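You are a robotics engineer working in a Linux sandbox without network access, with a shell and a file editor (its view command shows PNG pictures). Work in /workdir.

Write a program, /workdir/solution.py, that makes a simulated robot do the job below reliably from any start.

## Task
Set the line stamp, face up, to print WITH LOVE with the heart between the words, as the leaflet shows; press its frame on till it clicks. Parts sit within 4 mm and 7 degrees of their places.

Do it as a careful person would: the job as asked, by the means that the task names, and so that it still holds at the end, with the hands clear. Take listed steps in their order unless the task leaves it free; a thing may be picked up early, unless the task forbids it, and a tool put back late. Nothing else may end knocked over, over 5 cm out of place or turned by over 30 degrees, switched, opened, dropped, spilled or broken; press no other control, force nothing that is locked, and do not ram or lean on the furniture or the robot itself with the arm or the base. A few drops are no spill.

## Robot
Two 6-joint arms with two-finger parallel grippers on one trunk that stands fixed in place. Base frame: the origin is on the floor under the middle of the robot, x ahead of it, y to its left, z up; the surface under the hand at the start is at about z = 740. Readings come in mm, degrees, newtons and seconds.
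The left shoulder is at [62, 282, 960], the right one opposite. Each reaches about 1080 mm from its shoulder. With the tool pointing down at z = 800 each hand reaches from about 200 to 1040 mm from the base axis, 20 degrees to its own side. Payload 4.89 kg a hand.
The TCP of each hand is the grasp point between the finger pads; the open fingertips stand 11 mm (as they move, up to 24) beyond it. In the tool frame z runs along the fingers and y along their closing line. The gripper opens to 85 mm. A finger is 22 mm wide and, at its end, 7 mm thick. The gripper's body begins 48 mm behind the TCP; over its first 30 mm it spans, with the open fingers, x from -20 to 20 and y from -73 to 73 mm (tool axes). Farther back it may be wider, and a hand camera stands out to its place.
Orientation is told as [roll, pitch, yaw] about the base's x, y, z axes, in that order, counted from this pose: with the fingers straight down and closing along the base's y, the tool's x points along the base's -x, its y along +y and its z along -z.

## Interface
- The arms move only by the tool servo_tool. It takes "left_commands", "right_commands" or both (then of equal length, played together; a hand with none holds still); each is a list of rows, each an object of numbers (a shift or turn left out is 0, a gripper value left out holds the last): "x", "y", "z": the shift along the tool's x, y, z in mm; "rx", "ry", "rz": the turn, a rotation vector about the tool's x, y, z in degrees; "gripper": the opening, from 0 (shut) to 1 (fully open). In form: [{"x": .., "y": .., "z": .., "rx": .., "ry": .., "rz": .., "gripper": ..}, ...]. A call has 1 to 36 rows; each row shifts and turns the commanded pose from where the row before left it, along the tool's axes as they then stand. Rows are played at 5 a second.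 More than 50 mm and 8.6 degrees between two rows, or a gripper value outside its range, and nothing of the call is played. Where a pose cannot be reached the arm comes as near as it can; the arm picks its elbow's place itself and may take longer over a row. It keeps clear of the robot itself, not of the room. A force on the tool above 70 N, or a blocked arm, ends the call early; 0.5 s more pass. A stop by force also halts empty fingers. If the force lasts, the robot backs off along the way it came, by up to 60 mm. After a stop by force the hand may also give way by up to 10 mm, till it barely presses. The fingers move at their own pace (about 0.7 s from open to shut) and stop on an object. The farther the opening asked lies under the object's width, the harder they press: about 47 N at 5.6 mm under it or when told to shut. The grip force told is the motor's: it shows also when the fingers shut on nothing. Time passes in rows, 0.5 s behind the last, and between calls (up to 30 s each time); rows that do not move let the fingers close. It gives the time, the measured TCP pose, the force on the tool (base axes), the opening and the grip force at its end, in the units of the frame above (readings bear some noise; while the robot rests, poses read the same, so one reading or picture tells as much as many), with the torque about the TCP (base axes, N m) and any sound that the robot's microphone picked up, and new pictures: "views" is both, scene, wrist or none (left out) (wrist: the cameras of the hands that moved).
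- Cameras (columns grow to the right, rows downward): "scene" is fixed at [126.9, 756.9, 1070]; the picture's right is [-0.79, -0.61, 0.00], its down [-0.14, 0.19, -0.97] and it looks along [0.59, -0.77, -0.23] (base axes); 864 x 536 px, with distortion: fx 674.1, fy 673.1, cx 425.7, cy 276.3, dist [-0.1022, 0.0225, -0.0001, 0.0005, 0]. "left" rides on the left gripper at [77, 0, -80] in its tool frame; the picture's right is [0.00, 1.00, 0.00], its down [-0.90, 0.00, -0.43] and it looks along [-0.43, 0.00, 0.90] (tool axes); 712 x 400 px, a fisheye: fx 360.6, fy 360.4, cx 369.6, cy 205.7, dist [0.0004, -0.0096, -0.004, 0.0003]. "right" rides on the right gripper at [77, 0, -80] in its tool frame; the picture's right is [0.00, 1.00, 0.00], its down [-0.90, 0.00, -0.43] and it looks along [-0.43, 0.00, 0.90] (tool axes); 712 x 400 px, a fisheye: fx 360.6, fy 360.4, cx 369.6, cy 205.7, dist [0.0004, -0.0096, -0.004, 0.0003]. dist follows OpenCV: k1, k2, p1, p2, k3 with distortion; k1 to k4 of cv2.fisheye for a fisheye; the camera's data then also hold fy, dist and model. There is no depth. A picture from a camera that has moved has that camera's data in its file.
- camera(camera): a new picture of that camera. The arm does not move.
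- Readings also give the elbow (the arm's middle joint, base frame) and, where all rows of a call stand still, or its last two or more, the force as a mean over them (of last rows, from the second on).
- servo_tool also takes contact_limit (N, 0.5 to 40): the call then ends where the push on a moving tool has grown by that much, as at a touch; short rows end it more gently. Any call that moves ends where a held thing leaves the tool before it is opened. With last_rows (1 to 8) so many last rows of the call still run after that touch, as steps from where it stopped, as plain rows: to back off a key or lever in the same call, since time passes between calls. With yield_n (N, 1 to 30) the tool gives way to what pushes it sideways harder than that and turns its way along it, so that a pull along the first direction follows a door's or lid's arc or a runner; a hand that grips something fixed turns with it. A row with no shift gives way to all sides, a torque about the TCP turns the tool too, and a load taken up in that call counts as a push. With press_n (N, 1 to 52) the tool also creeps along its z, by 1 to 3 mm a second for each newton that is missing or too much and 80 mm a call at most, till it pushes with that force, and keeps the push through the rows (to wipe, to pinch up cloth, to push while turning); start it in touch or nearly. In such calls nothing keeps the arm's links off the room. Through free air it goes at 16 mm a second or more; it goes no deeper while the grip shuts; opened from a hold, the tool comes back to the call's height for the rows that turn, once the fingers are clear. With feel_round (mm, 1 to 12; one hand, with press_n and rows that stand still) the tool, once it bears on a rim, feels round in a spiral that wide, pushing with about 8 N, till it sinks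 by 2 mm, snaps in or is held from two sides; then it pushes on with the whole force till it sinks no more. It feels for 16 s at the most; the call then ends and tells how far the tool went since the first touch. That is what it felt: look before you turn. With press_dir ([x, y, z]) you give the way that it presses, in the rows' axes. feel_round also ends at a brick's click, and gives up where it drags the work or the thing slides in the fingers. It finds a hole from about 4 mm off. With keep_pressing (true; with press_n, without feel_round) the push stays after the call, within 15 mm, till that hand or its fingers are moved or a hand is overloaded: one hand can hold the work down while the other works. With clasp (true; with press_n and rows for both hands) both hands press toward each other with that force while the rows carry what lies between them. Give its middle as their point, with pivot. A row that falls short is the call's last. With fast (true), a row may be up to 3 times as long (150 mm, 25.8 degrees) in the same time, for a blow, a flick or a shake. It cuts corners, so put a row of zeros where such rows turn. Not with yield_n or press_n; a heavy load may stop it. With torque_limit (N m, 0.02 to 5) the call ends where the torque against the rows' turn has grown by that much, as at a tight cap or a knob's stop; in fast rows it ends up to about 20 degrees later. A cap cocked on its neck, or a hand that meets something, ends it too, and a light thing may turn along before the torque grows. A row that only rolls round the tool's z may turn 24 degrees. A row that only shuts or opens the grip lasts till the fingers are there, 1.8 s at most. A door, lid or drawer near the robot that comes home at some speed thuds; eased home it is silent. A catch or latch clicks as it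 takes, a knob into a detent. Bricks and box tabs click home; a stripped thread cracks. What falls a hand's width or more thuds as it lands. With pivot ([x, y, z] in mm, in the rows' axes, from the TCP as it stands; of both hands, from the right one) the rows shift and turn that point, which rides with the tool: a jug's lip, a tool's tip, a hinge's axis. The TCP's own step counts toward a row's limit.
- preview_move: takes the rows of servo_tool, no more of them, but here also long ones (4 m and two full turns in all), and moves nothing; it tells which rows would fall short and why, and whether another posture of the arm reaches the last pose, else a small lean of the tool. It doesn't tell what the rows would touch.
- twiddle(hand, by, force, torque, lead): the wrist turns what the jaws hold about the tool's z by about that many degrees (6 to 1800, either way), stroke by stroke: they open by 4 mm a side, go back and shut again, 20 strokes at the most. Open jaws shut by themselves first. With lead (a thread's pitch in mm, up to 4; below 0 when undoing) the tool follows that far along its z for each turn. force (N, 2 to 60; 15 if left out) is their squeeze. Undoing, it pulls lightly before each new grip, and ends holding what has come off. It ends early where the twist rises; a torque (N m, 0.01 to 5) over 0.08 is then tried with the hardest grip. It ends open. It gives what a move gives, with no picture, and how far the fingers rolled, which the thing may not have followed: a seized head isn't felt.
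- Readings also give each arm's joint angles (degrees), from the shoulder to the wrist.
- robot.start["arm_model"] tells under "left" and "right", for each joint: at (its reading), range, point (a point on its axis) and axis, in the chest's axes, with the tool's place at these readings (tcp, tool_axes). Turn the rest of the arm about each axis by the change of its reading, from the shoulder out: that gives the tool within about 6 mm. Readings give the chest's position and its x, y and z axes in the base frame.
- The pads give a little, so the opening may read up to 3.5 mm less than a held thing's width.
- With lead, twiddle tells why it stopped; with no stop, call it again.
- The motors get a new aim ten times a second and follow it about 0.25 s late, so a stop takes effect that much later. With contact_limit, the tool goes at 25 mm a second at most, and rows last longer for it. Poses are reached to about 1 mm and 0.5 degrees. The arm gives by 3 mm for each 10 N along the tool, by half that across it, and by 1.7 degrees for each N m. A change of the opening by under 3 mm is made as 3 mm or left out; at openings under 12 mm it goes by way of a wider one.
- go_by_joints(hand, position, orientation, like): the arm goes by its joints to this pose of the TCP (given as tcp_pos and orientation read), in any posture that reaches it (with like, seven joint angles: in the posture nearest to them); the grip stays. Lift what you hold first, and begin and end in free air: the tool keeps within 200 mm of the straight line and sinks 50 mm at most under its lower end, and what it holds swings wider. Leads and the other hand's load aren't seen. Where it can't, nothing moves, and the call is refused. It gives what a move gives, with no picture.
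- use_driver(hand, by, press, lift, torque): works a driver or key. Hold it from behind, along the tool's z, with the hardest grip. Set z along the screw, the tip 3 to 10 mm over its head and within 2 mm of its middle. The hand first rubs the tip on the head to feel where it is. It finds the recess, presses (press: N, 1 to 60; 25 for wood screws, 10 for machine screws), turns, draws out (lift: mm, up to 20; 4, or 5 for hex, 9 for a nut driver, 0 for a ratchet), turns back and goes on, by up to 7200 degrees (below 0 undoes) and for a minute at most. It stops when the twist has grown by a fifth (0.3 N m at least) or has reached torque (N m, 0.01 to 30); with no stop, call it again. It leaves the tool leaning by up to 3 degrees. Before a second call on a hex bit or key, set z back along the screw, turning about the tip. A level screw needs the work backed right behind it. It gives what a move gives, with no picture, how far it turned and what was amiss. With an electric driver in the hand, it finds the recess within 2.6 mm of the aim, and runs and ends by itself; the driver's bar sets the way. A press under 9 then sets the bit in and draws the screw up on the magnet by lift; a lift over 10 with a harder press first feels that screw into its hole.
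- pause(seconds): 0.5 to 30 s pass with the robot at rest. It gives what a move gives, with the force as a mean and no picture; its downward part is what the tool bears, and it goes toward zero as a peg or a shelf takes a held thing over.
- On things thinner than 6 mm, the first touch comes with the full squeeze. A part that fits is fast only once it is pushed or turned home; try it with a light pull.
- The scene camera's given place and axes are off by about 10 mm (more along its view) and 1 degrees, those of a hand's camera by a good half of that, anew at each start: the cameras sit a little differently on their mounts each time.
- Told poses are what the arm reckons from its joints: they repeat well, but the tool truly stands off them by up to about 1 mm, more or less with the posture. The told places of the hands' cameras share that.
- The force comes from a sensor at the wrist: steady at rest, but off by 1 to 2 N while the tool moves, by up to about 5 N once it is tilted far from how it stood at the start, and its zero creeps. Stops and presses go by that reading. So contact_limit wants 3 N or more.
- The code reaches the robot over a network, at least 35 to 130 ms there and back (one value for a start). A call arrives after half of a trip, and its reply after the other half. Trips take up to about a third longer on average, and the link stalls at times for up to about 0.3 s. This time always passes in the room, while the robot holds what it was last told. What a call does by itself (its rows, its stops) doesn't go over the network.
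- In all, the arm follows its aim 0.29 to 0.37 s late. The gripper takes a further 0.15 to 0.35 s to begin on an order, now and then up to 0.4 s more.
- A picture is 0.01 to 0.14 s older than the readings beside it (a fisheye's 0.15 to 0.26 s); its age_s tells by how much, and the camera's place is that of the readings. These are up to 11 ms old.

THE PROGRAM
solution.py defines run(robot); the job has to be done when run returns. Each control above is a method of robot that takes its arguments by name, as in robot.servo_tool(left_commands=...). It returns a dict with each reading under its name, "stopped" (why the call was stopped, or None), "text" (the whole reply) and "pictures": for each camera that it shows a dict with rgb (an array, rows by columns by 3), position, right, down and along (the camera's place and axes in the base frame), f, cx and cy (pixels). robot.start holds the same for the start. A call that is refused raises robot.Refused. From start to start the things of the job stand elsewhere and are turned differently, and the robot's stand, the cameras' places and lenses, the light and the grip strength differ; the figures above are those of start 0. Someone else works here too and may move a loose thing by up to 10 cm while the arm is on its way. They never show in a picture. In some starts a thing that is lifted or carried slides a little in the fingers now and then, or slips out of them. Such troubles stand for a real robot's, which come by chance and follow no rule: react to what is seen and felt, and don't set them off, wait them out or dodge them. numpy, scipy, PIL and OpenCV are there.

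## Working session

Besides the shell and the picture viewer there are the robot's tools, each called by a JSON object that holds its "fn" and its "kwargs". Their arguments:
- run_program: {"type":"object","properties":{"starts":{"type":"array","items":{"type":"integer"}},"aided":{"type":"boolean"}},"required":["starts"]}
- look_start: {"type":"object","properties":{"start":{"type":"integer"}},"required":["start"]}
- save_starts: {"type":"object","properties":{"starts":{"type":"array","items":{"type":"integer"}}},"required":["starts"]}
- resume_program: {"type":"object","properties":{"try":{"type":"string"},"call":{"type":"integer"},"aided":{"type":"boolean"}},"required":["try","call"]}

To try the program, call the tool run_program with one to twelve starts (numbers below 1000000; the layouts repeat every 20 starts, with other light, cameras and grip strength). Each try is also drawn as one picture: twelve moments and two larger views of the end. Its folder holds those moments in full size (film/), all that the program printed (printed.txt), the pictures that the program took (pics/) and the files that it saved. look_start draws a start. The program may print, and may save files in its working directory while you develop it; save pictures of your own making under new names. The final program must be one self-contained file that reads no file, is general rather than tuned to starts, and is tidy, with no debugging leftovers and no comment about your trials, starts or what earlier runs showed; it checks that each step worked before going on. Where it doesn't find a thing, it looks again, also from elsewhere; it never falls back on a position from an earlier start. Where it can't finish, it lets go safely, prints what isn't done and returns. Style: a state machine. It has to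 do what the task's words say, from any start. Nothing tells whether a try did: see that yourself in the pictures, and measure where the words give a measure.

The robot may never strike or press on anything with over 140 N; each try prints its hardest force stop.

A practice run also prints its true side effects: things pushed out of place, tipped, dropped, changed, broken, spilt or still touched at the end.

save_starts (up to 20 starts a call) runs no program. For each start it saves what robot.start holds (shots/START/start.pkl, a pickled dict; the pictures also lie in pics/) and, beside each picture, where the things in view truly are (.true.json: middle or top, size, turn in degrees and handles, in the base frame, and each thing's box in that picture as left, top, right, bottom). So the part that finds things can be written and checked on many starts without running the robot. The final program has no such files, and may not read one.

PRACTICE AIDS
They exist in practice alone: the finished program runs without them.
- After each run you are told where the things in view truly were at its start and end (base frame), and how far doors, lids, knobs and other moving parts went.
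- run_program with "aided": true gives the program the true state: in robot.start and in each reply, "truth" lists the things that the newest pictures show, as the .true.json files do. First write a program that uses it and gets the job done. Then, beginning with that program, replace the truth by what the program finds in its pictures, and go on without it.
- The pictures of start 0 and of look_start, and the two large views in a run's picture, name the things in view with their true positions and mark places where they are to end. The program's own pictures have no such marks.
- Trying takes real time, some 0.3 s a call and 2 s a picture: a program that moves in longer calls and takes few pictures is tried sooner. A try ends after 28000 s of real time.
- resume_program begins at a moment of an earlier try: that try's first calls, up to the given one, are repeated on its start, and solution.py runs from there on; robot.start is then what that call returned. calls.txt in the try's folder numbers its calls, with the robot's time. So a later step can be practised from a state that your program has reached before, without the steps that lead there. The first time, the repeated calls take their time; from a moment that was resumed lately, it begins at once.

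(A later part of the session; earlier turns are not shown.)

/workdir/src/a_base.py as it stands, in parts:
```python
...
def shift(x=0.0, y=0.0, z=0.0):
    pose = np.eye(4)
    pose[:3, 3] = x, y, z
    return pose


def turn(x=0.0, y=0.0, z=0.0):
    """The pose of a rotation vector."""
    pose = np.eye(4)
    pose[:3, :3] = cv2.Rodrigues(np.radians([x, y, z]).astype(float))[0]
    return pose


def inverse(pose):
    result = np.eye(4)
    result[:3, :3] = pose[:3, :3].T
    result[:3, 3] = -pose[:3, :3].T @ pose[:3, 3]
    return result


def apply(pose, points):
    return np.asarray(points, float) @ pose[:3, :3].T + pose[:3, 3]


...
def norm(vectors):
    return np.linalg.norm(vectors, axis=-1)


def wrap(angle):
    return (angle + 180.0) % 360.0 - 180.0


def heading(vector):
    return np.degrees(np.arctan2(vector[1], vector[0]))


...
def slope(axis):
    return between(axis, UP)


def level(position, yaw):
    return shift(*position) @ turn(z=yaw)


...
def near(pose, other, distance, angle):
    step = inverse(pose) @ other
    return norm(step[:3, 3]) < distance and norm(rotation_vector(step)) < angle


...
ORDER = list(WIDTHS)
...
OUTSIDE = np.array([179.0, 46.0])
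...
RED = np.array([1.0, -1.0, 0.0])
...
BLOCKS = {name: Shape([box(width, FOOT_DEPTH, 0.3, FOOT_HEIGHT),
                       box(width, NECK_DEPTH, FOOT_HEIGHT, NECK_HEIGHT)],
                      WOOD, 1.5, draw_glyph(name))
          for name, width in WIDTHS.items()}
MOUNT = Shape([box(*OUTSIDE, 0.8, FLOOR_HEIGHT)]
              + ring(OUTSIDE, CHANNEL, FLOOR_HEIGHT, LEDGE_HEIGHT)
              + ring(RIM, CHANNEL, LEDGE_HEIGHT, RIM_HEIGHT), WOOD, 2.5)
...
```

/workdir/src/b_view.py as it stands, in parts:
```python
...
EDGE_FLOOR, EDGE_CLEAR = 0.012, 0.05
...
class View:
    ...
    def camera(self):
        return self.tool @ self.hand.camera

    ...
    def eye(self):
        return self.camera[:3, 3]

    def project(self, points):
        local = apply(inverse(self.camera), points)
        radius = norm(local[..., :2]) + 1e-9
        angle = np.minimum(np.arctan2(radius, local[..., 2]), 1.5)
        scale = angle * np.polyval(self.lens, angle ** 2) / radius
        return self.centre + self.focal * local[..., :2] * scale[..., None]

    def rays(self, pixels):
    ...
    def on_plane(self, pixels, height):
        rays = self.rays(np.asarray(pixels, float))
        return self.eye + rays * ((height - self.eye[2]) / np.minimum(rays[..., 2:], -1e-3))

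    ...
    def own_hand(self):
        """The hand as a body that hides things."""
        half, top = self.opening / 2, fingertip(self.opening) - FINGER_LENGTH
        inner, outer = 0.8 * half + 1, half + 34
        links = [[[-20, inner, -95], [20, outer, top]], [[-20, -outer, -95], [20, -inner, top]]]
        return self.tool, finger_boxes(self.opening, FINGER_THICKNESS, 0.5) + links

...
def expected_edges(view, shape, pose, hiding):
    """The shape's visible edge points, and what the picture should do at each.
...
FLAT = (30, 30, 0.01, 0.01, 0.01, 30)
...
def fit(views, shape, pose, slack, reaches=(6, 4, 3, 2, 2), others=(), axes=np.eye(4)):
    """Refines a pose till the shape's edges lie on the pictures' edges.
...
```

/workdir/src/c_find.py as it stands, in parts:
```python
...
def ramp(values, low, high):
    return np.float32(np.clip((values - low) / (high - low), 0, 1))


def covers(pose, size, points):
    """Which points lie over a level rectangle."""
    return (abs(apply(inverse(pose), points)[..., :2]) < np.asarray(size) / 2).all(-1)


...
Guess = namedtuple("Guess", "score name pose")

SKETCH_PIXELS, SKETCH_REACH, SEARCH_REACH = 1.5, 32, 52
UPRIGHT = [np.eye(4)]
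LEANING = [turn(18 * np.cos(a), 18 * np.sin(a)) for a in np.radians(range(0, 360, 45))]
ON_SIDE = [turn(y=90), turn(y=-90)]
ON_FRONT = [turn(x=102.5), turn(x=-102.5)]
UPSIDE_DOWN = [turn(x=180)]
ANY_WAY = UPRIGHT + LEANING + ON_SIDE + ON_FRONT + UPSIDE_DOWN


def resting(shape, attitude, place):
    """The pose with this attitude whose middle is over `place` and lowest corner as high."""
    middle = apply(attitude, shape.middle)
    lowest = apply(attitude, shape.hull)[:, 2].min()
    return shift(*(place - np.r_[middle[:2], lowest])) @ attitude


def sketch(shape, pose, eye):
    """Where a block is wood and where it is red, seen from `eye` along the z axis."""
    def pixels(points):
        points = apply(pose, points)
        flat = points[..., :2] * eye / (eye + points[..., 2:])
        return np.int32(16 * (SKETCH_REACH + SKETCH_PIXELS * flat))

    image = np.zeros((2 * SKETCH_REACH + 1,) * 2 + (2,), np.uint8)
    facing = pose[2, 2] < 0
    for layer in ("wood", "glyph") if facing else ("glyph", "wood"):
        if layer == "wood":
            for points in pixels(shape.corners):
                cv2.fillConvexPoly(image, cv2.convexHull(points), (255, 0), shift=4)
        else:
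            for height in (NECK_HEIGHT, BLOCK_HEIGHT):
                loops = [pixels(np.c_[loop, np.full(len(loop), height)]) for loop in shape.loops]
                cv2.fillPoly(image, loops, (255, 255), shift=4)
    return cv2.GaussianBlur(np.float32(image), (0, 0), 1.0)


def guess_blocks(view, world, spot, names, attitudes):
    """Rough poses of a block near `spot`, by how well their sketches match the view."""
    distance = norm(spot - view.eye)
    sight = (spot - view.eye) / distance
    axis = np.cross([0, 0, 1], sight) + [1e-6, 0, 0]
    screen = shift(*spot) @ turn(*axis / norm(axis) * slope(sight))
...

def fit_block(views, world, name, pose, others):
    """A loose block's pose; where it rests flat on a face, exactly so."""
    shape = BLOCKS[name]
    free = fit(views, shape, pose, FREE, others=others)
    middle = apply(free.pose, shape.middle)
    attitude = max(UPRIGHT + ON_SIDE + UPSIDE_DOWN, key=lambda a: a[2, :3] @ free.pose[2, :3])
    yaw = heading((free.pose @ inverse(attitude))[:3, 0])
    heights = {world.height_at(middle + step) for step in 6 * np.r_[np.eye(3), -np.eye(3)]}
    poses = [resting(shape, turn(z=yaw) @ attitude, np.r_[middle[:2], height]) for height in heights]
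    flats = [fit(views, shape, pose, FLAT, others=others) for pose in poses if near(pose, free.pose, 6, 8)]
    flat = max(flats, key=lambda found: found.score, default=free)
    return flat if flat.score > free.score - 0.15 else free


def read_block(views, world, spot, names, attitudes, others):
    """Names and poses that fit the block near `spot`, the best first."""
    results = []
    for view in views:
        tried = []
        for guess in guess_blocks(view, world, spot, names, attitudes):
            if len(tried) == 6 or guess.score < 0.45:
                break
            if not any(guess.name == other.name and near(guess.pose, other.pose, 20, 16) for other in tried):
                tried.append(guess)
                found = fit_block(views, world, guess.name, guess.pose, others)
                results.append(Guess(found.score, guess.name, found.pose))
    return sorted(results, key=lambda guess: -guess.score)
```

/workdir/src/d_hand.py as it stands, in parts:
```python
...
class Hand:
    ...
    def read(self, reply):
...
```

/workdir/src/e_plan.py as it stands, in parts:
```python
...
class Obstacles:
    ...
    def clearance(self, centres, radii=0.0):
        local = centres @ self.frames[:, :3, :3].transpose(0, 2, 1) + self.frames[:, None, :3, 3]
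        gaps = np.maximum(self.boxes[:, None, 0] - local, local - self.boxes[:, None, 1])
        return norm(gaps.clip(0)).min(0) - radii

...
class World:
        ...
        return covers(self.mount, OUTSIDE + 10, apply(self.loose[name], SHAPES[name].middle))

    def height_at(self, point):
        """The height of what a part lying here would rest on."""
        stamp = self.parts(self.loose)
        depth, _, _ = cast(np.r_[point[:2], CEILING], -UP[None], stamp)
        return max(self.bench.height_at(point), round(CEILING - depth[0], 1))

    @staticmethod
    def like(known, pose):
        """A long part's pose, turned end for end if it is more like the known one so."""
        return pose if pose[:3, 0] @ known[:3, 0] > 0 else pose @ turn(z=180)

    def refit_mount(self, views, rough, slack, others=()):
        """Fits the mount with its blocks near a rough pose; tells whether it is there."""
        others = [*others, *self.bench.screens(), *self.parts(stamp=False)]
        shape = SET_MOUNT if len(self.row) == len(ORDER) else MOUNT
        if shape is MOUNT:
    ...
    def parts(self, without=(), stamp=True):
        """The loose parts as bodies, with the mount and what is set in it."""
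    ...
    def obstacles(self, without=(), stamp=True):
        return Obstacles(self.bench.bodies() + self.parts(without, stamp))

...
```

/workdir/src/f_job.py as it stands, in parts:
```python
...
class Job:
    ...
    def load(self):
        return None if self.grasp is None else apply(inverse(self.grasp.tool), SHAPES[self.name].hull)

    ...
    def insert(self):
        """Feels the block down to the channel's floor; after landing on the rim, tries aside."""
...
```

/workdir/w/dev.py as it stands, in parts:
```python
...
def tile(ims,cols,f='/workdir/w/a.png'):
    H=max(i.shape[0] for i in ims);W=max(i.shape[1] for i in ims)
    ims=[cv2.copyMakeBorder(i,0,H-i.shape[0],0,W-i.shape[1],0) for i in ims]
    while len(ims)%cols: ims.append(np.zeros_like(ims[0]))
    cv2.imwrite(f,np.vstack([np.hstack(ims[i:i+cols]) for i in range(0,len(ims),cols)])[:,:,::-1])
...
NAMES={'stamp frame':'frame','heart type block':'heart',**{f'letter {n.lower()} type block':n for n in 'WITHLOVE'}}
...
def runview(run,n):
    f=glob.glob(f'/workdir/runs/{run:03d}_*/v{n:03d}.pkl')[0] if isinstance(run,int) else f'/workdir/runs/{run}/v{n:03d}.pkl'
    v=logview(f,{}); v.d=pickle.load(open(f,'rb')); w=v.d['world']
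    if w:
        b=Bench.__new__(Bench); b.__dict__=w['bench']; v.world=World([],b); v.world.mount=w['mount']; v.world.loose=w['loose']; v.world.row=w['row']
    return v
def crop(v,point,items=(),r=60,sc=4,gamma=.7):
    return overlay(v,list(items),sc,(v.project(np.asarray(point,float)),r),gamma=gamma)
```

View /workdir/w/a.png

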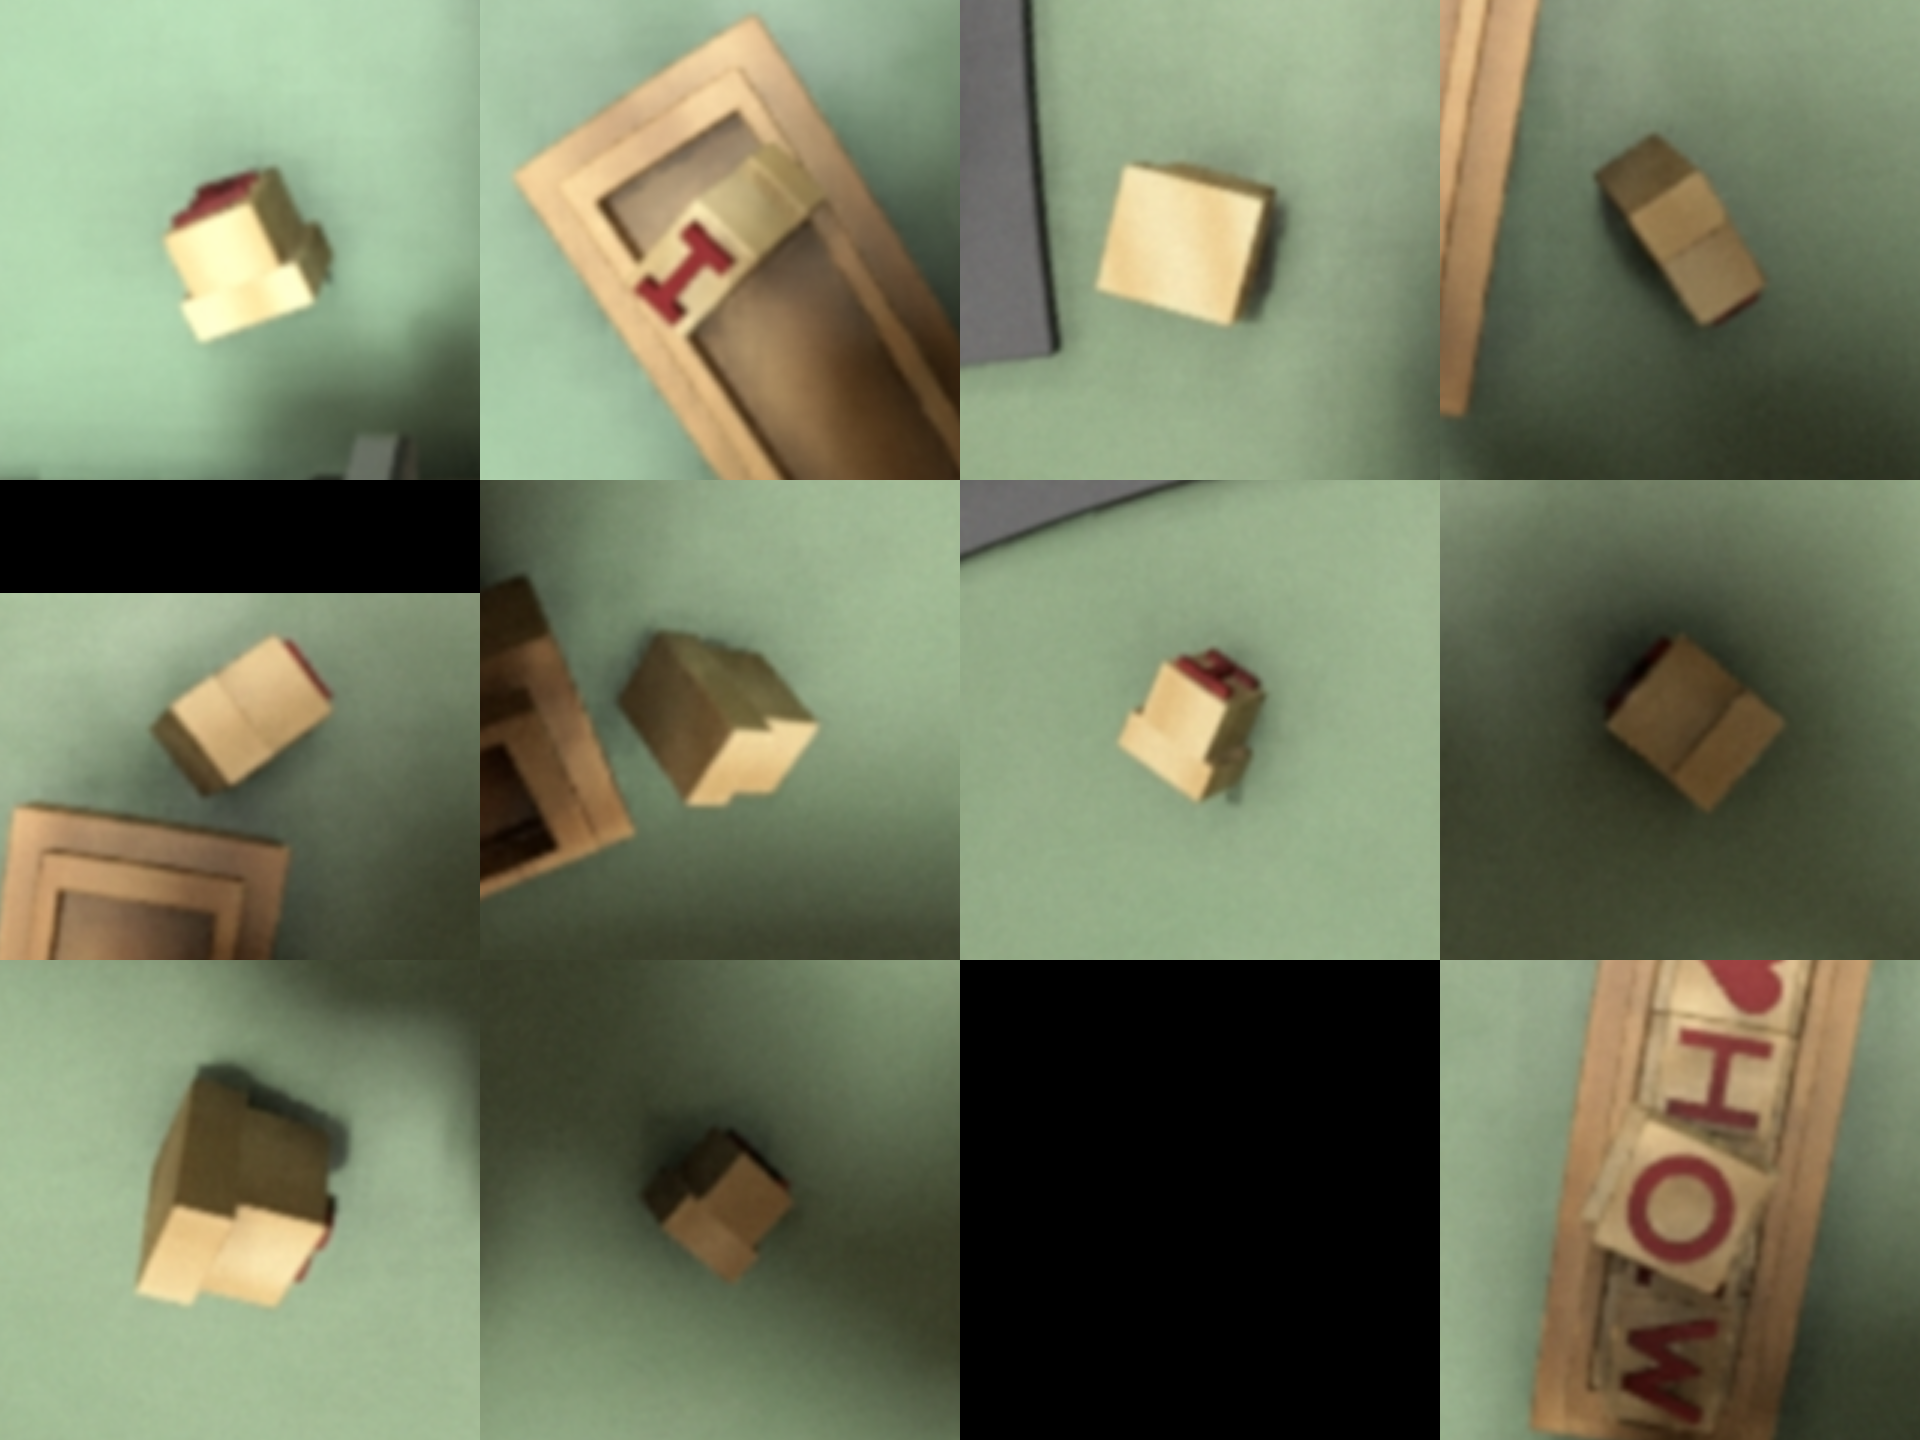

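```bash
cd /workdir; cat > w/cases.py <<'E'
import sys; sys.path.insert(0,'/workdir/w')
from dev import *
out=[]
for d in sorted(glob.glob('/workdir/runs/0*')):
    if int(d.split('/')[-1][:3])<18: continue
    for f in sorted(glob.glob(d+'/v*.pkl')):
        D=pickle.load(open(f,'rb'))
        if D['state'] not in('identify','puzzle') or not D['world']: continue
        r,n=d.split('/')[-1],int(f[-7:-4]); v=runview(r,n); best=None
        for k,t in D['truth'].items():
            nm=NAMES.get(k)
            if nm in (None,'frame') or nm in v.world.row or nm in v.world.loose: continue
            c=np.array(t['centre'],float); loc=apply(inverse(v.tool),c)-v.hand.camera[:3,3]
            e=min(norm(loc-160*turn(y=-s)[:3,2]) for s in(8,22))
            if e<35 and (best is None or e<best[0]): best=(e,nm,t)
        if best:
            e,nm,t=best; h=t['foot_top_z'][1]-t['foot_top_z'][0]
            mount=bool(covers(v.world.mount,OUTSIDE+10,np.array(t['centre'],float)))
            kind='mount' if mount else 'up' if abs(h-24)<=1 and abs(t['centre'][2]-t['foot_top_z'][0]-12)<=0.6 else 'other'
            out.append((r,n,nm,t,kind,D['state']))
pickle.dump(out,open('/workdir/w/cases.pkl','wb'))
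from collections import Counter
print(Counter((o[4],o[5]) for o in out)); print(out[0])
E
python w/cases.py
```

```text
Counter({('up', 'identify'): 177, ('mount', 'identify'): 48, ('other', 'identify'): 22, ('other', 'puzzle'): 22, ('mount', 'puzzle'): 14, ('up', 'puzzle'): 2})
('018_start0', 9, 'heart', {'name': 'heart type block', 'centre': [565.0, -92.0, 752.0], 'size': [20.0, 25.0, 24.0], 'yaw': -94.0, 'tilt': 0, 'foot_top_z': [740.0, 764.0]}, 'up', 'identify')
```

```bash
cd /workdir; mkdir -p w/bak1; cp src/*.py w/bak1/; python - <<'E'
p='src/c_find.py'; s=open(p).read()
a=s.index("SKETCH_PIXELS, SKETCH_REACH"); b=s.index("def fit_block(")
new='''UPRIGHT = [np.eye(4)]
ON_SIDE = [turn(y=90), turn(y=-90)]
ON_FRONT = [turn(x=102.5), turn(x=-102.5)]
UPSIDE_DOWN = [turn(x=180)]
ON_A_FACE = UPRIGHT + ON_SIDE + ON_FRONT + UPSIDE_DOWN
ASLANT = [turn(y=tilt) @ turn(z=spin)
          for tilt, count in zip(range(20, 180, 20), (8, 12, 16, 16, 16, 16, 12, 8))
          for spin in np.arange(count) * 360 / count]
DIRECTIONS, STRIDE = 16, 2


def resting(shape, attitude, place):
    """The pose with this attitude whose middle is over `place` and lowest corner as high."""
    middle = apply(attitude, shape.middle)
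    lowest = apply(attitude, shape.hull)[:, 2].min()
    return shift(*(place - np.r_[middle[:2], lowest])) @ attitude


def edge_marks(view, shape, pose):
    """A shape's visible edges: the cells they are in, their kinds and their weights.

    A kind is a direction, counted on by DIRECTIONS for the outline of a glyph.
    """
    _, pixels, normals, _, _, tints, weights = expected_edges(view, shape, pose, [view.own_hand()])
    directions = np.round(heading(normals.T) * DIRECTIONS / 360) % DIRECTIONS
    kinds = directions + DIRECTIONS * (tints == RED).all(1)
    return np.int32(np.round(pixels / STRIDE)), np.int32(kinds), weights


def new_edges(view, known):
    """For each kind of edge, how well each cell shows one that no known thing explains."""
    colours = np.log(view.image + 15)
    dx, dy = (cv2.Sobel(colours, -1, *order) / 8 for order in ((1, 0), (0, 1)))
    steepness = np.sqrt((dx ** 2 + dy ** 2).mean(2)) + 1e-6
    clear = ramp(steepness, EDGE_FLOOR, EDGE_CLEAR) * ramp(steepness / cv2.blur(steepness, (7, 7)), 0.8, 1.3)
    plain, glyph = [], []
    for angle in np.arange(DIRECTIONS) * 2 * np.pi / DIRECTIONS:
        across = np.float32(dx * np.cos(angle) + dy * np.sin(angle))
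        edges = clear * ((across ** 2).mean(2) / steepness ** 2) ** 4
        plain.append(edges)
        glyph.append(edges * ramp(-across @ RED, 0.0, 0.06))
    maps = np.array([cv2.blur(m, (3, 3))[::STRIDE, ::STRIDE] for m in plain + glyph])
    for shape, pose in known:
        cells, kinds, _ = edge_marks(view, shape, pose)
        for aside in (-1, 0, 1):
            marks = np.zeros((DIRECTIONS // 2, *maps.shape[1:]), np.uint8)
            marks[(kinds + aside) % len(marks), cells[:, 1], cells[:, 0]] = 1
            maps *= np.tile([1 - cv2.dilate(m, np.ones((3, 3))) for m in marks], (4, 1, 1))
    return np.array([cv2.GaussianBlur(cv2.dilate(m, np.ones((2, 2))), (0, 0), 0.7) for m in maps])


def guess_blocks(view, world, spot, reach, names, attitudes):
    """Rough poses of a block within `reach` of `spot`, by how well the view shows their edges."""
    half = round(reach * view.focal[0] / norm(spot - view.eye) / STRIDE)
    maps = np.pad(new_edges(view, world.known()), ((0, 0), (half, half), (half, half)))
    windows = np.lib.stride_tricks.sliding_window_view(maps, (2 * half + 1,) * 2, (1, 2))
    guesses = []
    for name, attitude, yaw in itertools.product(names, attitudes, range(0, 360, 15)):
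        pose = shift(*spot) @ turn(z=yaw) @ attitude @ shift(*-BLOCKS[name].middle)
        cells, kinds, weights = edge_marks(view, BLOCKS[name], pose)
        scores = np.tensordot(weights, windows[kinds, cells[:, 1], cells[:, 0]], 1) / (weights.sum() + 20)
        _, score, _, offset = cv2.minMaxLoc(scores)
        guesses.append((score, name, pose, view.project(spot) + STRIDE * (np.array(offset) - half)))
    for score, name, pose, pixel in sorted(guesses, key=lambda guess: -guess[0]):
        pose = shift(*(view.on_plane(pixel, spot[2]) - spot)) @ pose
        yield Guess(score, name, world.settled(BLOCKS[name], pose, view.rays(pixel)))


'''
s=s[:a]+new+s[b:]
a=s.index("def read_block(")
s=s[:a]+'''def read_block(views, world, spot, reach, names, attitudes):
    """Names and poses that fit the block near `spot`, the best first."""
    results, others = [], world.parts(names)
    for view in views:
        tried = []
        for guess in guess_blocks(view, world, spot, reach, names, attitudes):
            if len(tried) == 6 or guess.score < 0.1:
                break
            if not any(guess.name == other.name and near(guess.pose, other.pose, 20, 16) for other in tried):
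                tried.append(guess)
                found = fit_block(views, world, guess.name, guess.pose, others)
                results.append(Guess(found.score, guess.name, found.pose))
    return sorted(results, key=lambda guess: -guess.score)
'''
open(p,'w').write(s)
p='src/e_plan.py'; s=open(p).read()
s=s.replace('''    @staticmethod
    def like(''','''    def settled(self, shape, pose, direction):
        """A pose moved along a direction to where the part comes to rest on what is there."""
        steps = np.arange(-60.0, 60.0)[:, None] * direction
        core = apply(pose, shape.middle + 0.8 * (shape.points[::4] - shape.middle))
        room = self.obstacles().clearance((steps[:, None] + core).reshape(-1, 3))
        touch = (room.reshape(len(steps), -1).min(1) == 0).argmax()
        return shift(*steps[touch] - 2.5 * direction) @ pose

    def known(self):
        """The shapes and poses of the stamp so far."""
        return [(MOUNT, self.mount), *((BLOCKS[name], self.mount @ pose) for name, pose in self.row.items())]

    @staticmethod
    def like(''')
open(p,'w').write(s)
E
cat > w/t24.py <<'E'
import sys; sys.path.insert(0,'/workdir/w')
from dev import *
cases=pickle.load(open('/workdir/w/cases.pkl','rb')); kind=sys.argv[1]; step=int(sys.argv[2]); rng=np.random.default_rng(0); bad=0;N=0; T0=time.time(); sc=[]
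for r,n,nm,t,k,st in [c for c in cases if c[4]==kind][::step]:
    v=runview(r,n); w=v.world; c=np.array(t['centre'],float); t0=time.time()
    if kind=='up': args=(c+np.r_[rng.normal(0,3,2),2],13,[m for m in ORDER if m not in w.row],UPRIGHT)
    else: args=(np.r_[c[:2]+rng.uniform(-12,12,2),770 if kind=='mount' else 755],30,[nm],ON_A_FACE+(ASLANT if len(sys.argv)>3 else []))
    f=read_block([v],w,*args); N+=1
    if not f: print(r,n,nm,'NONE'); bad+=1; continue
    g=f[0]; e=apply(g.pose,[0,0,12])-c; ty=slope(g.pose[:3,2]); dy=wrap(heading(g.pose[:3,0])-t['yaw'])
    ok=g.name==nm and norm(e)<4 and abs(ty-t['tilt'])<8; bad+=not ok; sc.append(g.score)
    if not ok or kind!='up' or g.score<.6: print(r,n,nm,'OK ' if ok else 'BAD',[(q.name,round(float(q.score),2),round(slope(q.pose[:3,2]))) for q in f[:4]],e.round(1),'tilt',t['tilt'],'dyaw %.0f'%dy,'%.1fs'%(time.time()-t0),flush=True)
print('bad',bad,'of',N,'mean score',np.mean(sc),'%.1f s each'%((time.time()-T0)/N))
E
export OMP_NUM_THREADS=1; (python w/t24.py up 3 > w/o1.txt 2>&1 &) ; python w/t24.py other 1; sleep 20; cat w/o1.txt
```

```text
018_start0 14 T BAD [('T', 0.53, 108), ('T', 0.52, 166), ('T', 0.52, 108), ('T', 0.51, 109)] [-2.1 -0.5  1.3] tilt 18 dyaw -178 1.0s
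018_start0 18 T OK  [('T', 0.67, 14), ('T', 0.55, 168), ('T', 0.55, 168), ('T', 0.5, 101)] [ 0.9 -1.   0.6] tilt 18 dyaw 0 1.1s
018_start1 10 O BAD [('O', 0.73, 180), ('O', 0.73, 180), ('O', 0.57, 0), ('O', 0.57, 0)] [-2.1 -0.6 -3.2] tilt 14 dyaw -0 1.0s
018_start1 18 O OK  [('O', 0.75, 14), ('O', 0.74, 14), ('O', 0.55, 6), ('O', 0.54, 6)] [-0.1 -0.1 -0.9] tilt 14 dyaw -0 1.3s
018_start3 13 T BAD [('T', 0.56, 13), ('T', 0.54, 178), ('T', 0.51, 100), ('T', 0.49, 116)] [-1.1 -1.6 -4.5] tilt 20 dyaw -0 0.9s
018_start3 17 V OK  [('V', 0.76, 90), ('V', 0.75, 90), ('V', 0.37, 175), ('V', 0.37, 102)] [ 0.1 -0.7  0.5] tilt 90 dyaw 109 1.0s
018_start3 18 T OK  [('T', 0.65, 16), ('T', 0.41, 11), ('T', 0.4, 100), ('T', 0.4, 101)] [-1.2 -0.4  1.1] tilt 20 dyaw 0 1.0s
018_start3 19 V OK  [('V', 0.66, 90), ('V', 0.33, 86), ('V', 0.33, 180), ('V', 0.33, 180)] [ 0.9 -0.5  0.5] tilt 90 dyaw 99 1.3s
018_start3 63 V OK  [('V', 0.79, 90), ('V', 0.7, 97), ('V', 0.7, 97), ('V', 0.65, 89)] [0.3 0.  0.5] tilt 90 dyaw 7 1.0s
018_start3 64 V OK  [('V', 0.73, 90), ('V', 0.54, 90), ('V', 0.41, 105), ('V', 0.41, 105)] [ 0.6 -0.3  0.5] tilt 90 dyaw 168 1.2s
018_start3 95 E OK  [('E', 0.76, 90), ('E', 0.75, 82), ('E', 0.58, 97), ('E', 0.58, 99)] [-0.4 -1.1  0.5] tilt 90 dyaw 147 1.0s
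018_start3 96 E OK  [('E', 0.62, 90), ('E', 0.5, 90), ('E', 0.5, 90), ('E', 0.26, 90)] [ 0.1 -0.8  0.5] tilt 90 dyaw 1 1.3s
018_start3 99 E BAD [('E', 0.79, 81), ('E', 0.75, 90), ('E', 0.5, 97), ('E', 0.49, 96)] [-1.9 -1.1  1.4] tilt 90 dyaw -161 1.1s
018_start3 100 E OK  [('E', 0.68, 90), ('E', 0.63, 90), ('E', 0.31, 173), ('E', 0.3, 174)] [ 0.1 -1.2  0.5] tilt 90 dyaw -126 1.5s
020_start10 17 H BAD [('H', 0.64, 89), ('H', 0.64, 89), ('H', 0.38, 153), ('H', 0.38, 153)] [-2.2  2.   8.2] tilt 90 dyaw -91 1.1s
020_start10 18 H OK  [('H', 0.75, 90), ('H', 0.75, 90), ('H', 0.35, 94), ('H', 0.35, 94)] [-0.5 -0.5 -0. ] tilt 90 dyaw 177 1.2s
020_start10 39 H OK  [('H', 0.73, 95), ('H', 0.73, 95), ('H', 0.73, 90), ('H', 0.73, 90)] [-0.  -0.2  3. ] tilt 90 dyaw 90 1.3s
020_start10 40 H OK  [('H', 0.75, 90), ('H', 0.75, 90), ('H', 0.44, 90), ('H', 0.44, 90)] [-0.6  0.2 -0. ] tilt 90 dyaw 128 1.5s
020_start12 57 L OK  [('L', 0.79, 103), ('L', 0.79, 103), ('L', 0.64, 180), ('L', 0.64, 180)] [ 0.6 -0.3 -0.3] tilt 104 dyaw 179 1.2s
020_start12 58 L OK  [('L', 0.74, 104), ('L', 0.59, 180), ('L', 0.58, 180), ('L', 0.57, 100)] [ 0.3 -0.6 -0.5] tilt 104 dyaw 1 1.2s
020_start12 61 O OK  [('O', 0.67, 90), ('O', 0.66, 90), ('O', 0.66, 97), ('O', 0.65, 97)] [ 0.2 -0.4  0.5] tilt 90 dyaw -102 1.2s
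020_start12 62 O OK  [('O', 0.69, 90), ('O', 0.68, 90), ('O', 0.48, 176), ('O', 0.48, 176)] [-0.  -1.   0.5] tilt 90 dyaw 132 1.3s
020_start13 13 T OK  [('T', 0.81, 18), ('T', 0.67, 174), ('T', 0.53, 180), ('T', 0.41, 5)] [ 1.1 -0.2 -1.4] tilt 18 dyaw 1 0.9s
020_start13 18 T BAD [('T', 0.56, 10), ('T', 0.52, 12), ('T', 0.34, 180), ('T', 0.34, 180)] [ 0.4  0.8 -0.7] tilt 18 dyaw 0 1.2s
021_start4 29 W OK  [('W', 0.77, 96), ('W', 0.77, 96), ('W', 0.4, 153), ('W', 0.35, 110)] [ 1.3  0.9 -2.5] tilt 90 dyaw -174 1.2s
021_start4 30 W OK  [('W', 0.69, 90), ('W', 0.5, 180), ('W', 0.49, 180), ('W', 0.47, 90)] [0.1 0.1 0. ] tilt 90 dyaw -138 1.7s
021_start6 52 W OK  [('W', 0.76, 90), ('W', 0.75, 90), ('W', 0.51, 180), ('W', 0.51, 180)] [-0.1 -0.  -0. ] tilt 90 dyaw -2 1.2s
021_start6 53 W OK  [('W', 0.71, 90), ('W', 0.52, 90), ('W', 0.5, 180), ('W', 0.5, 180)] [ 0.7 -0.1 -0. ] tilt 90 dyaw 176 1.4s
021_start6 65 I OK  [('I', 0.83, 104), ('I', 0.8, 104), ('I', 0.68, 164), ('I', 0.68, 164)] [-1.4  0.5 -2.2] tilt 104 dyaw -0 1.0s
021_start6 74 I OK  [('I', 0.84, 103), ('I', 0.84, 103), ('I', 0.68, 159), ('I', 0.67, 159)] [-0.1 -1.1 -2.2] tilt 104 dyaw -0 0.9s
021_start6 75 I OK  [('I', 0.58, 104), ('I', 0.57, 103), ('I', 0.41, 112), ('I', 0.41, 112)] [ 0.1 -0.7  0.2] tilt 104 dyaw -0 1.0s
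021_start6 78 I OK  [('I', 0.81, 104), ('I', 0.8, 104), ('I', 0.58, 180), ('I', 0.58, 180)] [ 0.7 -1.  -1.9] tilt 104 dyaw 180 0.9s
021_start6 79 I BAD [('I', 0.74, 173), ('I', 0.74, 173), ('I', 0.7, 111), ('I', 0.7, 111)] [ 1.1 -0.5 -0.5] tilt 104 dyaw 0 1.0s
021_start6 91 T OK  [('T', 0.82, 103), ('T', 0.82, 103), ('T', 0.47, 171), ('T', 0.47, 170)] [-0.5  1.5 -1.8] tilt 104 dyaw -179 1.1s
021_start6 100 T BAD [('T', 0.72, 104), ('T', 0.69, 170), ('T', 0.69, 170), ('T', 0.55, 93)] [-1.3 -0.3  8.7] tilt 104 dyaw 1 0.9s
021_start6 101 T OK  [('T', 0.71, 106), ('T', 0.63, 106), ('T', 0.62, 170), ('T', 0.62, 170)] [ 0.3 -0.1  1. ] tilt 104 dyaw -0 1.1s
021_start6 121 H OK  [('H', 0.65, 90), ('H', 0.64, 90), ('H', 0.58, 103), ('H', 0.58, 103)] [ 0.6 -1.  -0. ] tilt 90 dyaw -45 1.1s
021_start6 122 H OK  [('H', 0.72, 90), ('H', 0.72, 90), ('H', 0.42, 90), ('H', 0.41, 90)] [ 0.5 -0.8  0. ] tilt 90 dyaw -21 1.4s
021_start6 143 heart OK  [('heart', 0.74, 104), ('heart', 0.73, 104), ('heart', 0.68, 158), ('heart', 0.67, 159)] [ 0.5  0.1 -2.5] tilt 104 dyaw -180 1.0s
021_start6 144 heart OK  [('heart', 0.71, 104), ('heart', 0.67, 106), ('heart', 0.66, 170), ('heart', 0.66, 170)] [ 0.2 -1.2  0.8] tilt 104 dyaw -2 1.0s
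021_start6 153 heart OK  [('heart', 0.85, 90), ('heart', 0.85, 90), ('heart', 0.52, 180), ('heart', 0.52, 180)] [-1.1 -0.4 -0. ] tilt 90 dyaw -30 1.0s
021_start6 154 heart OK  [('heart', 0.66, 90), ('heart', 0.54, 90), ('heart', 0.46, 106), ('heart', 0.46, 175)] [-0.1 -0.9 -0. ] tilt 90 dyaw 141 1.3s
021_start6 175 L BAD [('L', 0.69, 82), ('L', 0.6, 90), ('L', 0.58, 101), ('L', 0.42, 97)] [-0.1  0.2  1.2] tilt 90 dyaw -3 1.0s
021_start6 176 L OK  [('L', 0.78, 90), ('L', 0.56, 90), ('L', 0.49, 90), ('L', 0.49, 90)] [ 0.5 -0.5  0. ] tilt 90 dyaw 171 1.2s
bad 9 of 44 mean score 0.7177845919260352 1.2 s each
```

```bash
cd /workdir; export OMP_NUM_THREADS=1; python w/t24.py mount 3 1; cat w/o1.txt
```

```text
021_start4 41 I OK  [('I', 0.58, 27), ('I', 0.57, 27), ('I', 0.33, 140), ('I', 0.28, 180)] [ 0.6 -0.   0.2] tilt 26 dyaw 180 6.9s
021_start4 52 I OK  [('I', 0.61, 26), ('I', 0.6, 26), ('I', 0.53, 111), ('I', 0.52, 112)] [-0.2  0.2  1.5] tilt 26 dyaw 0 6.7s
021_start4 68 I OK  [('I', 0.62, 26), ('I', 0.62, 26), ('I', 0.54, 28), ('I', 0.54, 28)] [0.8 0.1 0. ] tilt 26 dyaw -180 6.9s
021_start4 84 I OK  [('I', 0.58, 27), ('I', 0.58, 27), ('I', 0.58, 27), ('I', 0.47, 159)] [-0.3  0.3  2.4] tilt 26 dyaw 1 6.5s
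021_start4 100 I OK  [('I', 0.62, 27), ('I', 0.61, 27), ('I', 0.58, 180), ('I', 0.58, 180)] [0.7 0.  0.6] tilt 26 dyaw 180 6.5s
021_start4 116 I OK  [('I', 0.57, 26), ('I', 0.56, 26), ('I', 0.55, 37), ('I', 0.49, 46)] [0.1 0.1 1.4] tilt 26 dyaw 0 6.9s
021_start4 132 I BAD [('I', 0.61, 100), ('I', 0.61, 100), ('I', 0.6, 26), ('I', 0.59, 26)] [-1.9 -0.  -2.8] tilt 26 dyaw -1 6.6s
021_start4 147 I BAD [('I', 0.58, 85), ('I', 0.56, 27), ('I', 0.55, 27), ('I', 0.55, 37)] [-1.8 -1.1 -5.2] tilt 26 dyaw 0 6.6s
021_start4 164 I OK  [('I', 0.56, 26), ('I', 0.56, 27), ('I', 0.52, 90), ('I', 0.51, 91)] [0.9 0.3 0.8] tilt 26 dyaw 180 6.5s
021_start4 179 I OK  [('I', 0.58, 26), ('I', 0.58, 26), ('I', 0.48, 46), ('I', 0.47, 46)] [0.  0.2 0.9] tilt 26 dyaw -179 6.4s
021_start4 195 I OK  [('I', 0.57, 26), ('I', 0.57, 27), ('I', 0.56, 26), ('I', 0.56, 26)] [ 0.8  0.2 -0.1] tilt 26 dyaw -180 6.4s
021_start4 212 I OK  [('I', 0.6, 26), ('I', 0.6, 26), ('I', 0.6, 26), ('I', 0.6, 26)] [0.7 0.3 0.5] tilt 26 dyaw 0 6.4s
021_start4 228 I OK  [('I', 0.52, 26), ('I', 0.52, 26), ('I', 0.46, 46), ('I', 0.45, 86)] [0.3 0.3 2.7] tilt 26 dyaw 1 6.6s
021_start4 243 I BAD [('I', 0.54, 16), ('I', 0.52, 29), ('I', 0.52, 29), ('I', 0.43, 160)] [ 1.9 -1.8 -6.5] tilt 26 dyaw 2 6.5s
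021_start4 259 I OK  [('I', 0.62, 26), ('I', 0.61, 26), ('I', 0.54, 38), ('I', 0.52, 46)] [0.8 0.  0.6] tilt 26 dyaw -0 6.7s
021_start6 200 O BAD [('O', 0.19, 109), ('O', 0.17, 109), ('O', 0.14, 104), ('O', 0.12, 104)] [-22.1   0.7   0.9] tilt 0 dyaw 169 7.1s
021_start6 232 O BAD [('O', 0.41, 11), ('O', 0.39, 12), ('O', 0.39, 12), ('O', 0.38, 0)] [ 2.7 -0.9 -2.4] tilt 0 dyaw -104 7.4s
021_start6 248 O BAD [('O', 0.22, 95), ('O', 0.21, 94), ('O', 0.17, 106), ('O', 0.12, 109)] [-24.7  -2.3  -9.9] tilt 0 dyaw 65 6.8s
021_start6 279 O OK  [('O', 0.48, 0), ('O', 0.46, 0), ('O', 0.4, 0), ('O', 0.39, 22)] [ 0.3 -0.3 -2.1] tilt 0 dyaw -0 6.8s
021_start6 295 O BAD [('O', 0.3, 105), ('O', 0.3, 105), ('O', 0.21, 87), ('O', 0.19, 96)] [-15.8   1.2  -3. ] tilt 0 dyaw 93 6.7s
021_start6 311 O BAD [('O', 0.19, 95), ('O', 0.17, 109), ('O', 0.15, 100), ('O', 0.15, 100)] [-23.4  -0.4 -10.1] tilt 0 dyaw 73 7.4s
bad 8 of 21 mean score 0.5027938156102103 6.7 s each
bad 0 of 60 mean score 0.7779711363527427 1.2 s each
```

```bash
cd /workdir; export OMP_NUM_THREADS=1; cat > w/t25.py <<'E'
import sys; sys.path.insert(0,'/workdir/w')
from dev import *
cases=pickle.load(open('/workdir/w/cases.pkl','rb')); ims=[]
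for r,n,nm,t,k,st in [c for c in cases if c[4]=='mount' and c[2]=='O'][:16:2]:
    v=runview(r,n); w=v.world; c=np.array(t['centre'],float)
    f=read_block([v],w,c+[8,-6,2],30,[nm],ON_A_FACE)
    g=list(itertools.islice(guess_blocks(v,w,c+[8,-6,2],30,[nm],ON_A_FACE),4))
    P=level([c[0],c[1],778.8],t['yaw']); q=fit([v],BLOCKS[nm],P,FLAT,others=w.parts())
    print(n,st,[(round(float(x.score),2),round(slope(x.pose[:3,2])),(apply(x.pose,[0,0,12])-c).round()) for x in g],[(round(float(x.score),2),round(slope(x.pose[:3,2]))) for x in f[:3]],'true %.2f'%q.score)
    ims.append(crop(v,c,[(BLOCKS[nm],q.pose)],60,4))
tile(ims,4)
E
python w/t25.py
```

```text
187 identify [(0.23, 0, array([-0.,  0., -3.])), (0.23, 0, array([-0.,  0., -3.])), (0.23, 0, array([-0.,  1., -3.])), (0.23, 0, array([-0.,  0., -3.]))] [(0.69, 0), (0.69, 0), (0.62, 0)] true 0.65
200 identify [(0.23, 180, array([42., -1., -4.])), (0.23, 180, array([42., -1., -4.])), (0.23, 102, array([ 61.,  15., -24.])), (0.23, 102, array([ 61.,  15., -24.]))] [(0.4, 0), (0.4, 0), (0.19, 180)] true 0.58
231 identify [(0.33, 102, array([ 79.,  26., -35.])), (0.33, 102, array([ 80.,  26., -37.])), (0.31, 180, array([ 78.,  22., -35.])), (0.31, 180, array([ 78.,  22., -35.]))] [(0.25, 100), (0.24, 100), (0.19, 180)] true 0.60
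233 identify [(0.25, 0, array([-1., -0., -3.])), (0.24, 0, array([-1., -0., -3.])), (0.24, 0, array([-1.,  1., -3.])), (0.24, 0, array([-1.,  1., -3.]))] [(0.68, 0), (0.68, 0), (0.68, 0)] true 0.65
248 identify [(0.23, 180, array([41., -3., -4.])), (0.23, 180, array([41., -3., -4.])), (0.23, 102, array([48., 12., -4.])), (0.23, 102, array([48., 12., -5.]))] [(0.25, 89), (0.25, 88), (0.2, 166)] true 0.58
278 identify [(0.32, 102, array([ 79.,  26., -35.])), (0.32, 102, array([ 80.,  26., -37.])), (0.31, 180, array([ 79.,  26., -33.])), (0.31, 180, array([ 79.,  26., -33.]))] [(0.31, 96), (0.3, 96), (0.19, 180)] true 0.60
280 identify [(0.25, 0, array([-1.,  0., -3.])), (0.24, 0, array([-1.,  0., -3.])), (0.24, 0, array([-1.,  1., -3.])), (0.24, 0, array([-1.,  0., -3.]))] [(0.7, 0), (0.7, 0), (0.69, 0)] true 0.68
295 identify [(0.23, 180, array([ 59.,   9., -23.])), (0.23, 180, array([ 59.,   9., -23.])), (0.22, 0, array([ 0., -1., -2.])), (0.22, 90, array([ 74.,   9., -42.]))] [(0.54, 0), (0.14, 93), (0.13, 169)] true 0.62
```

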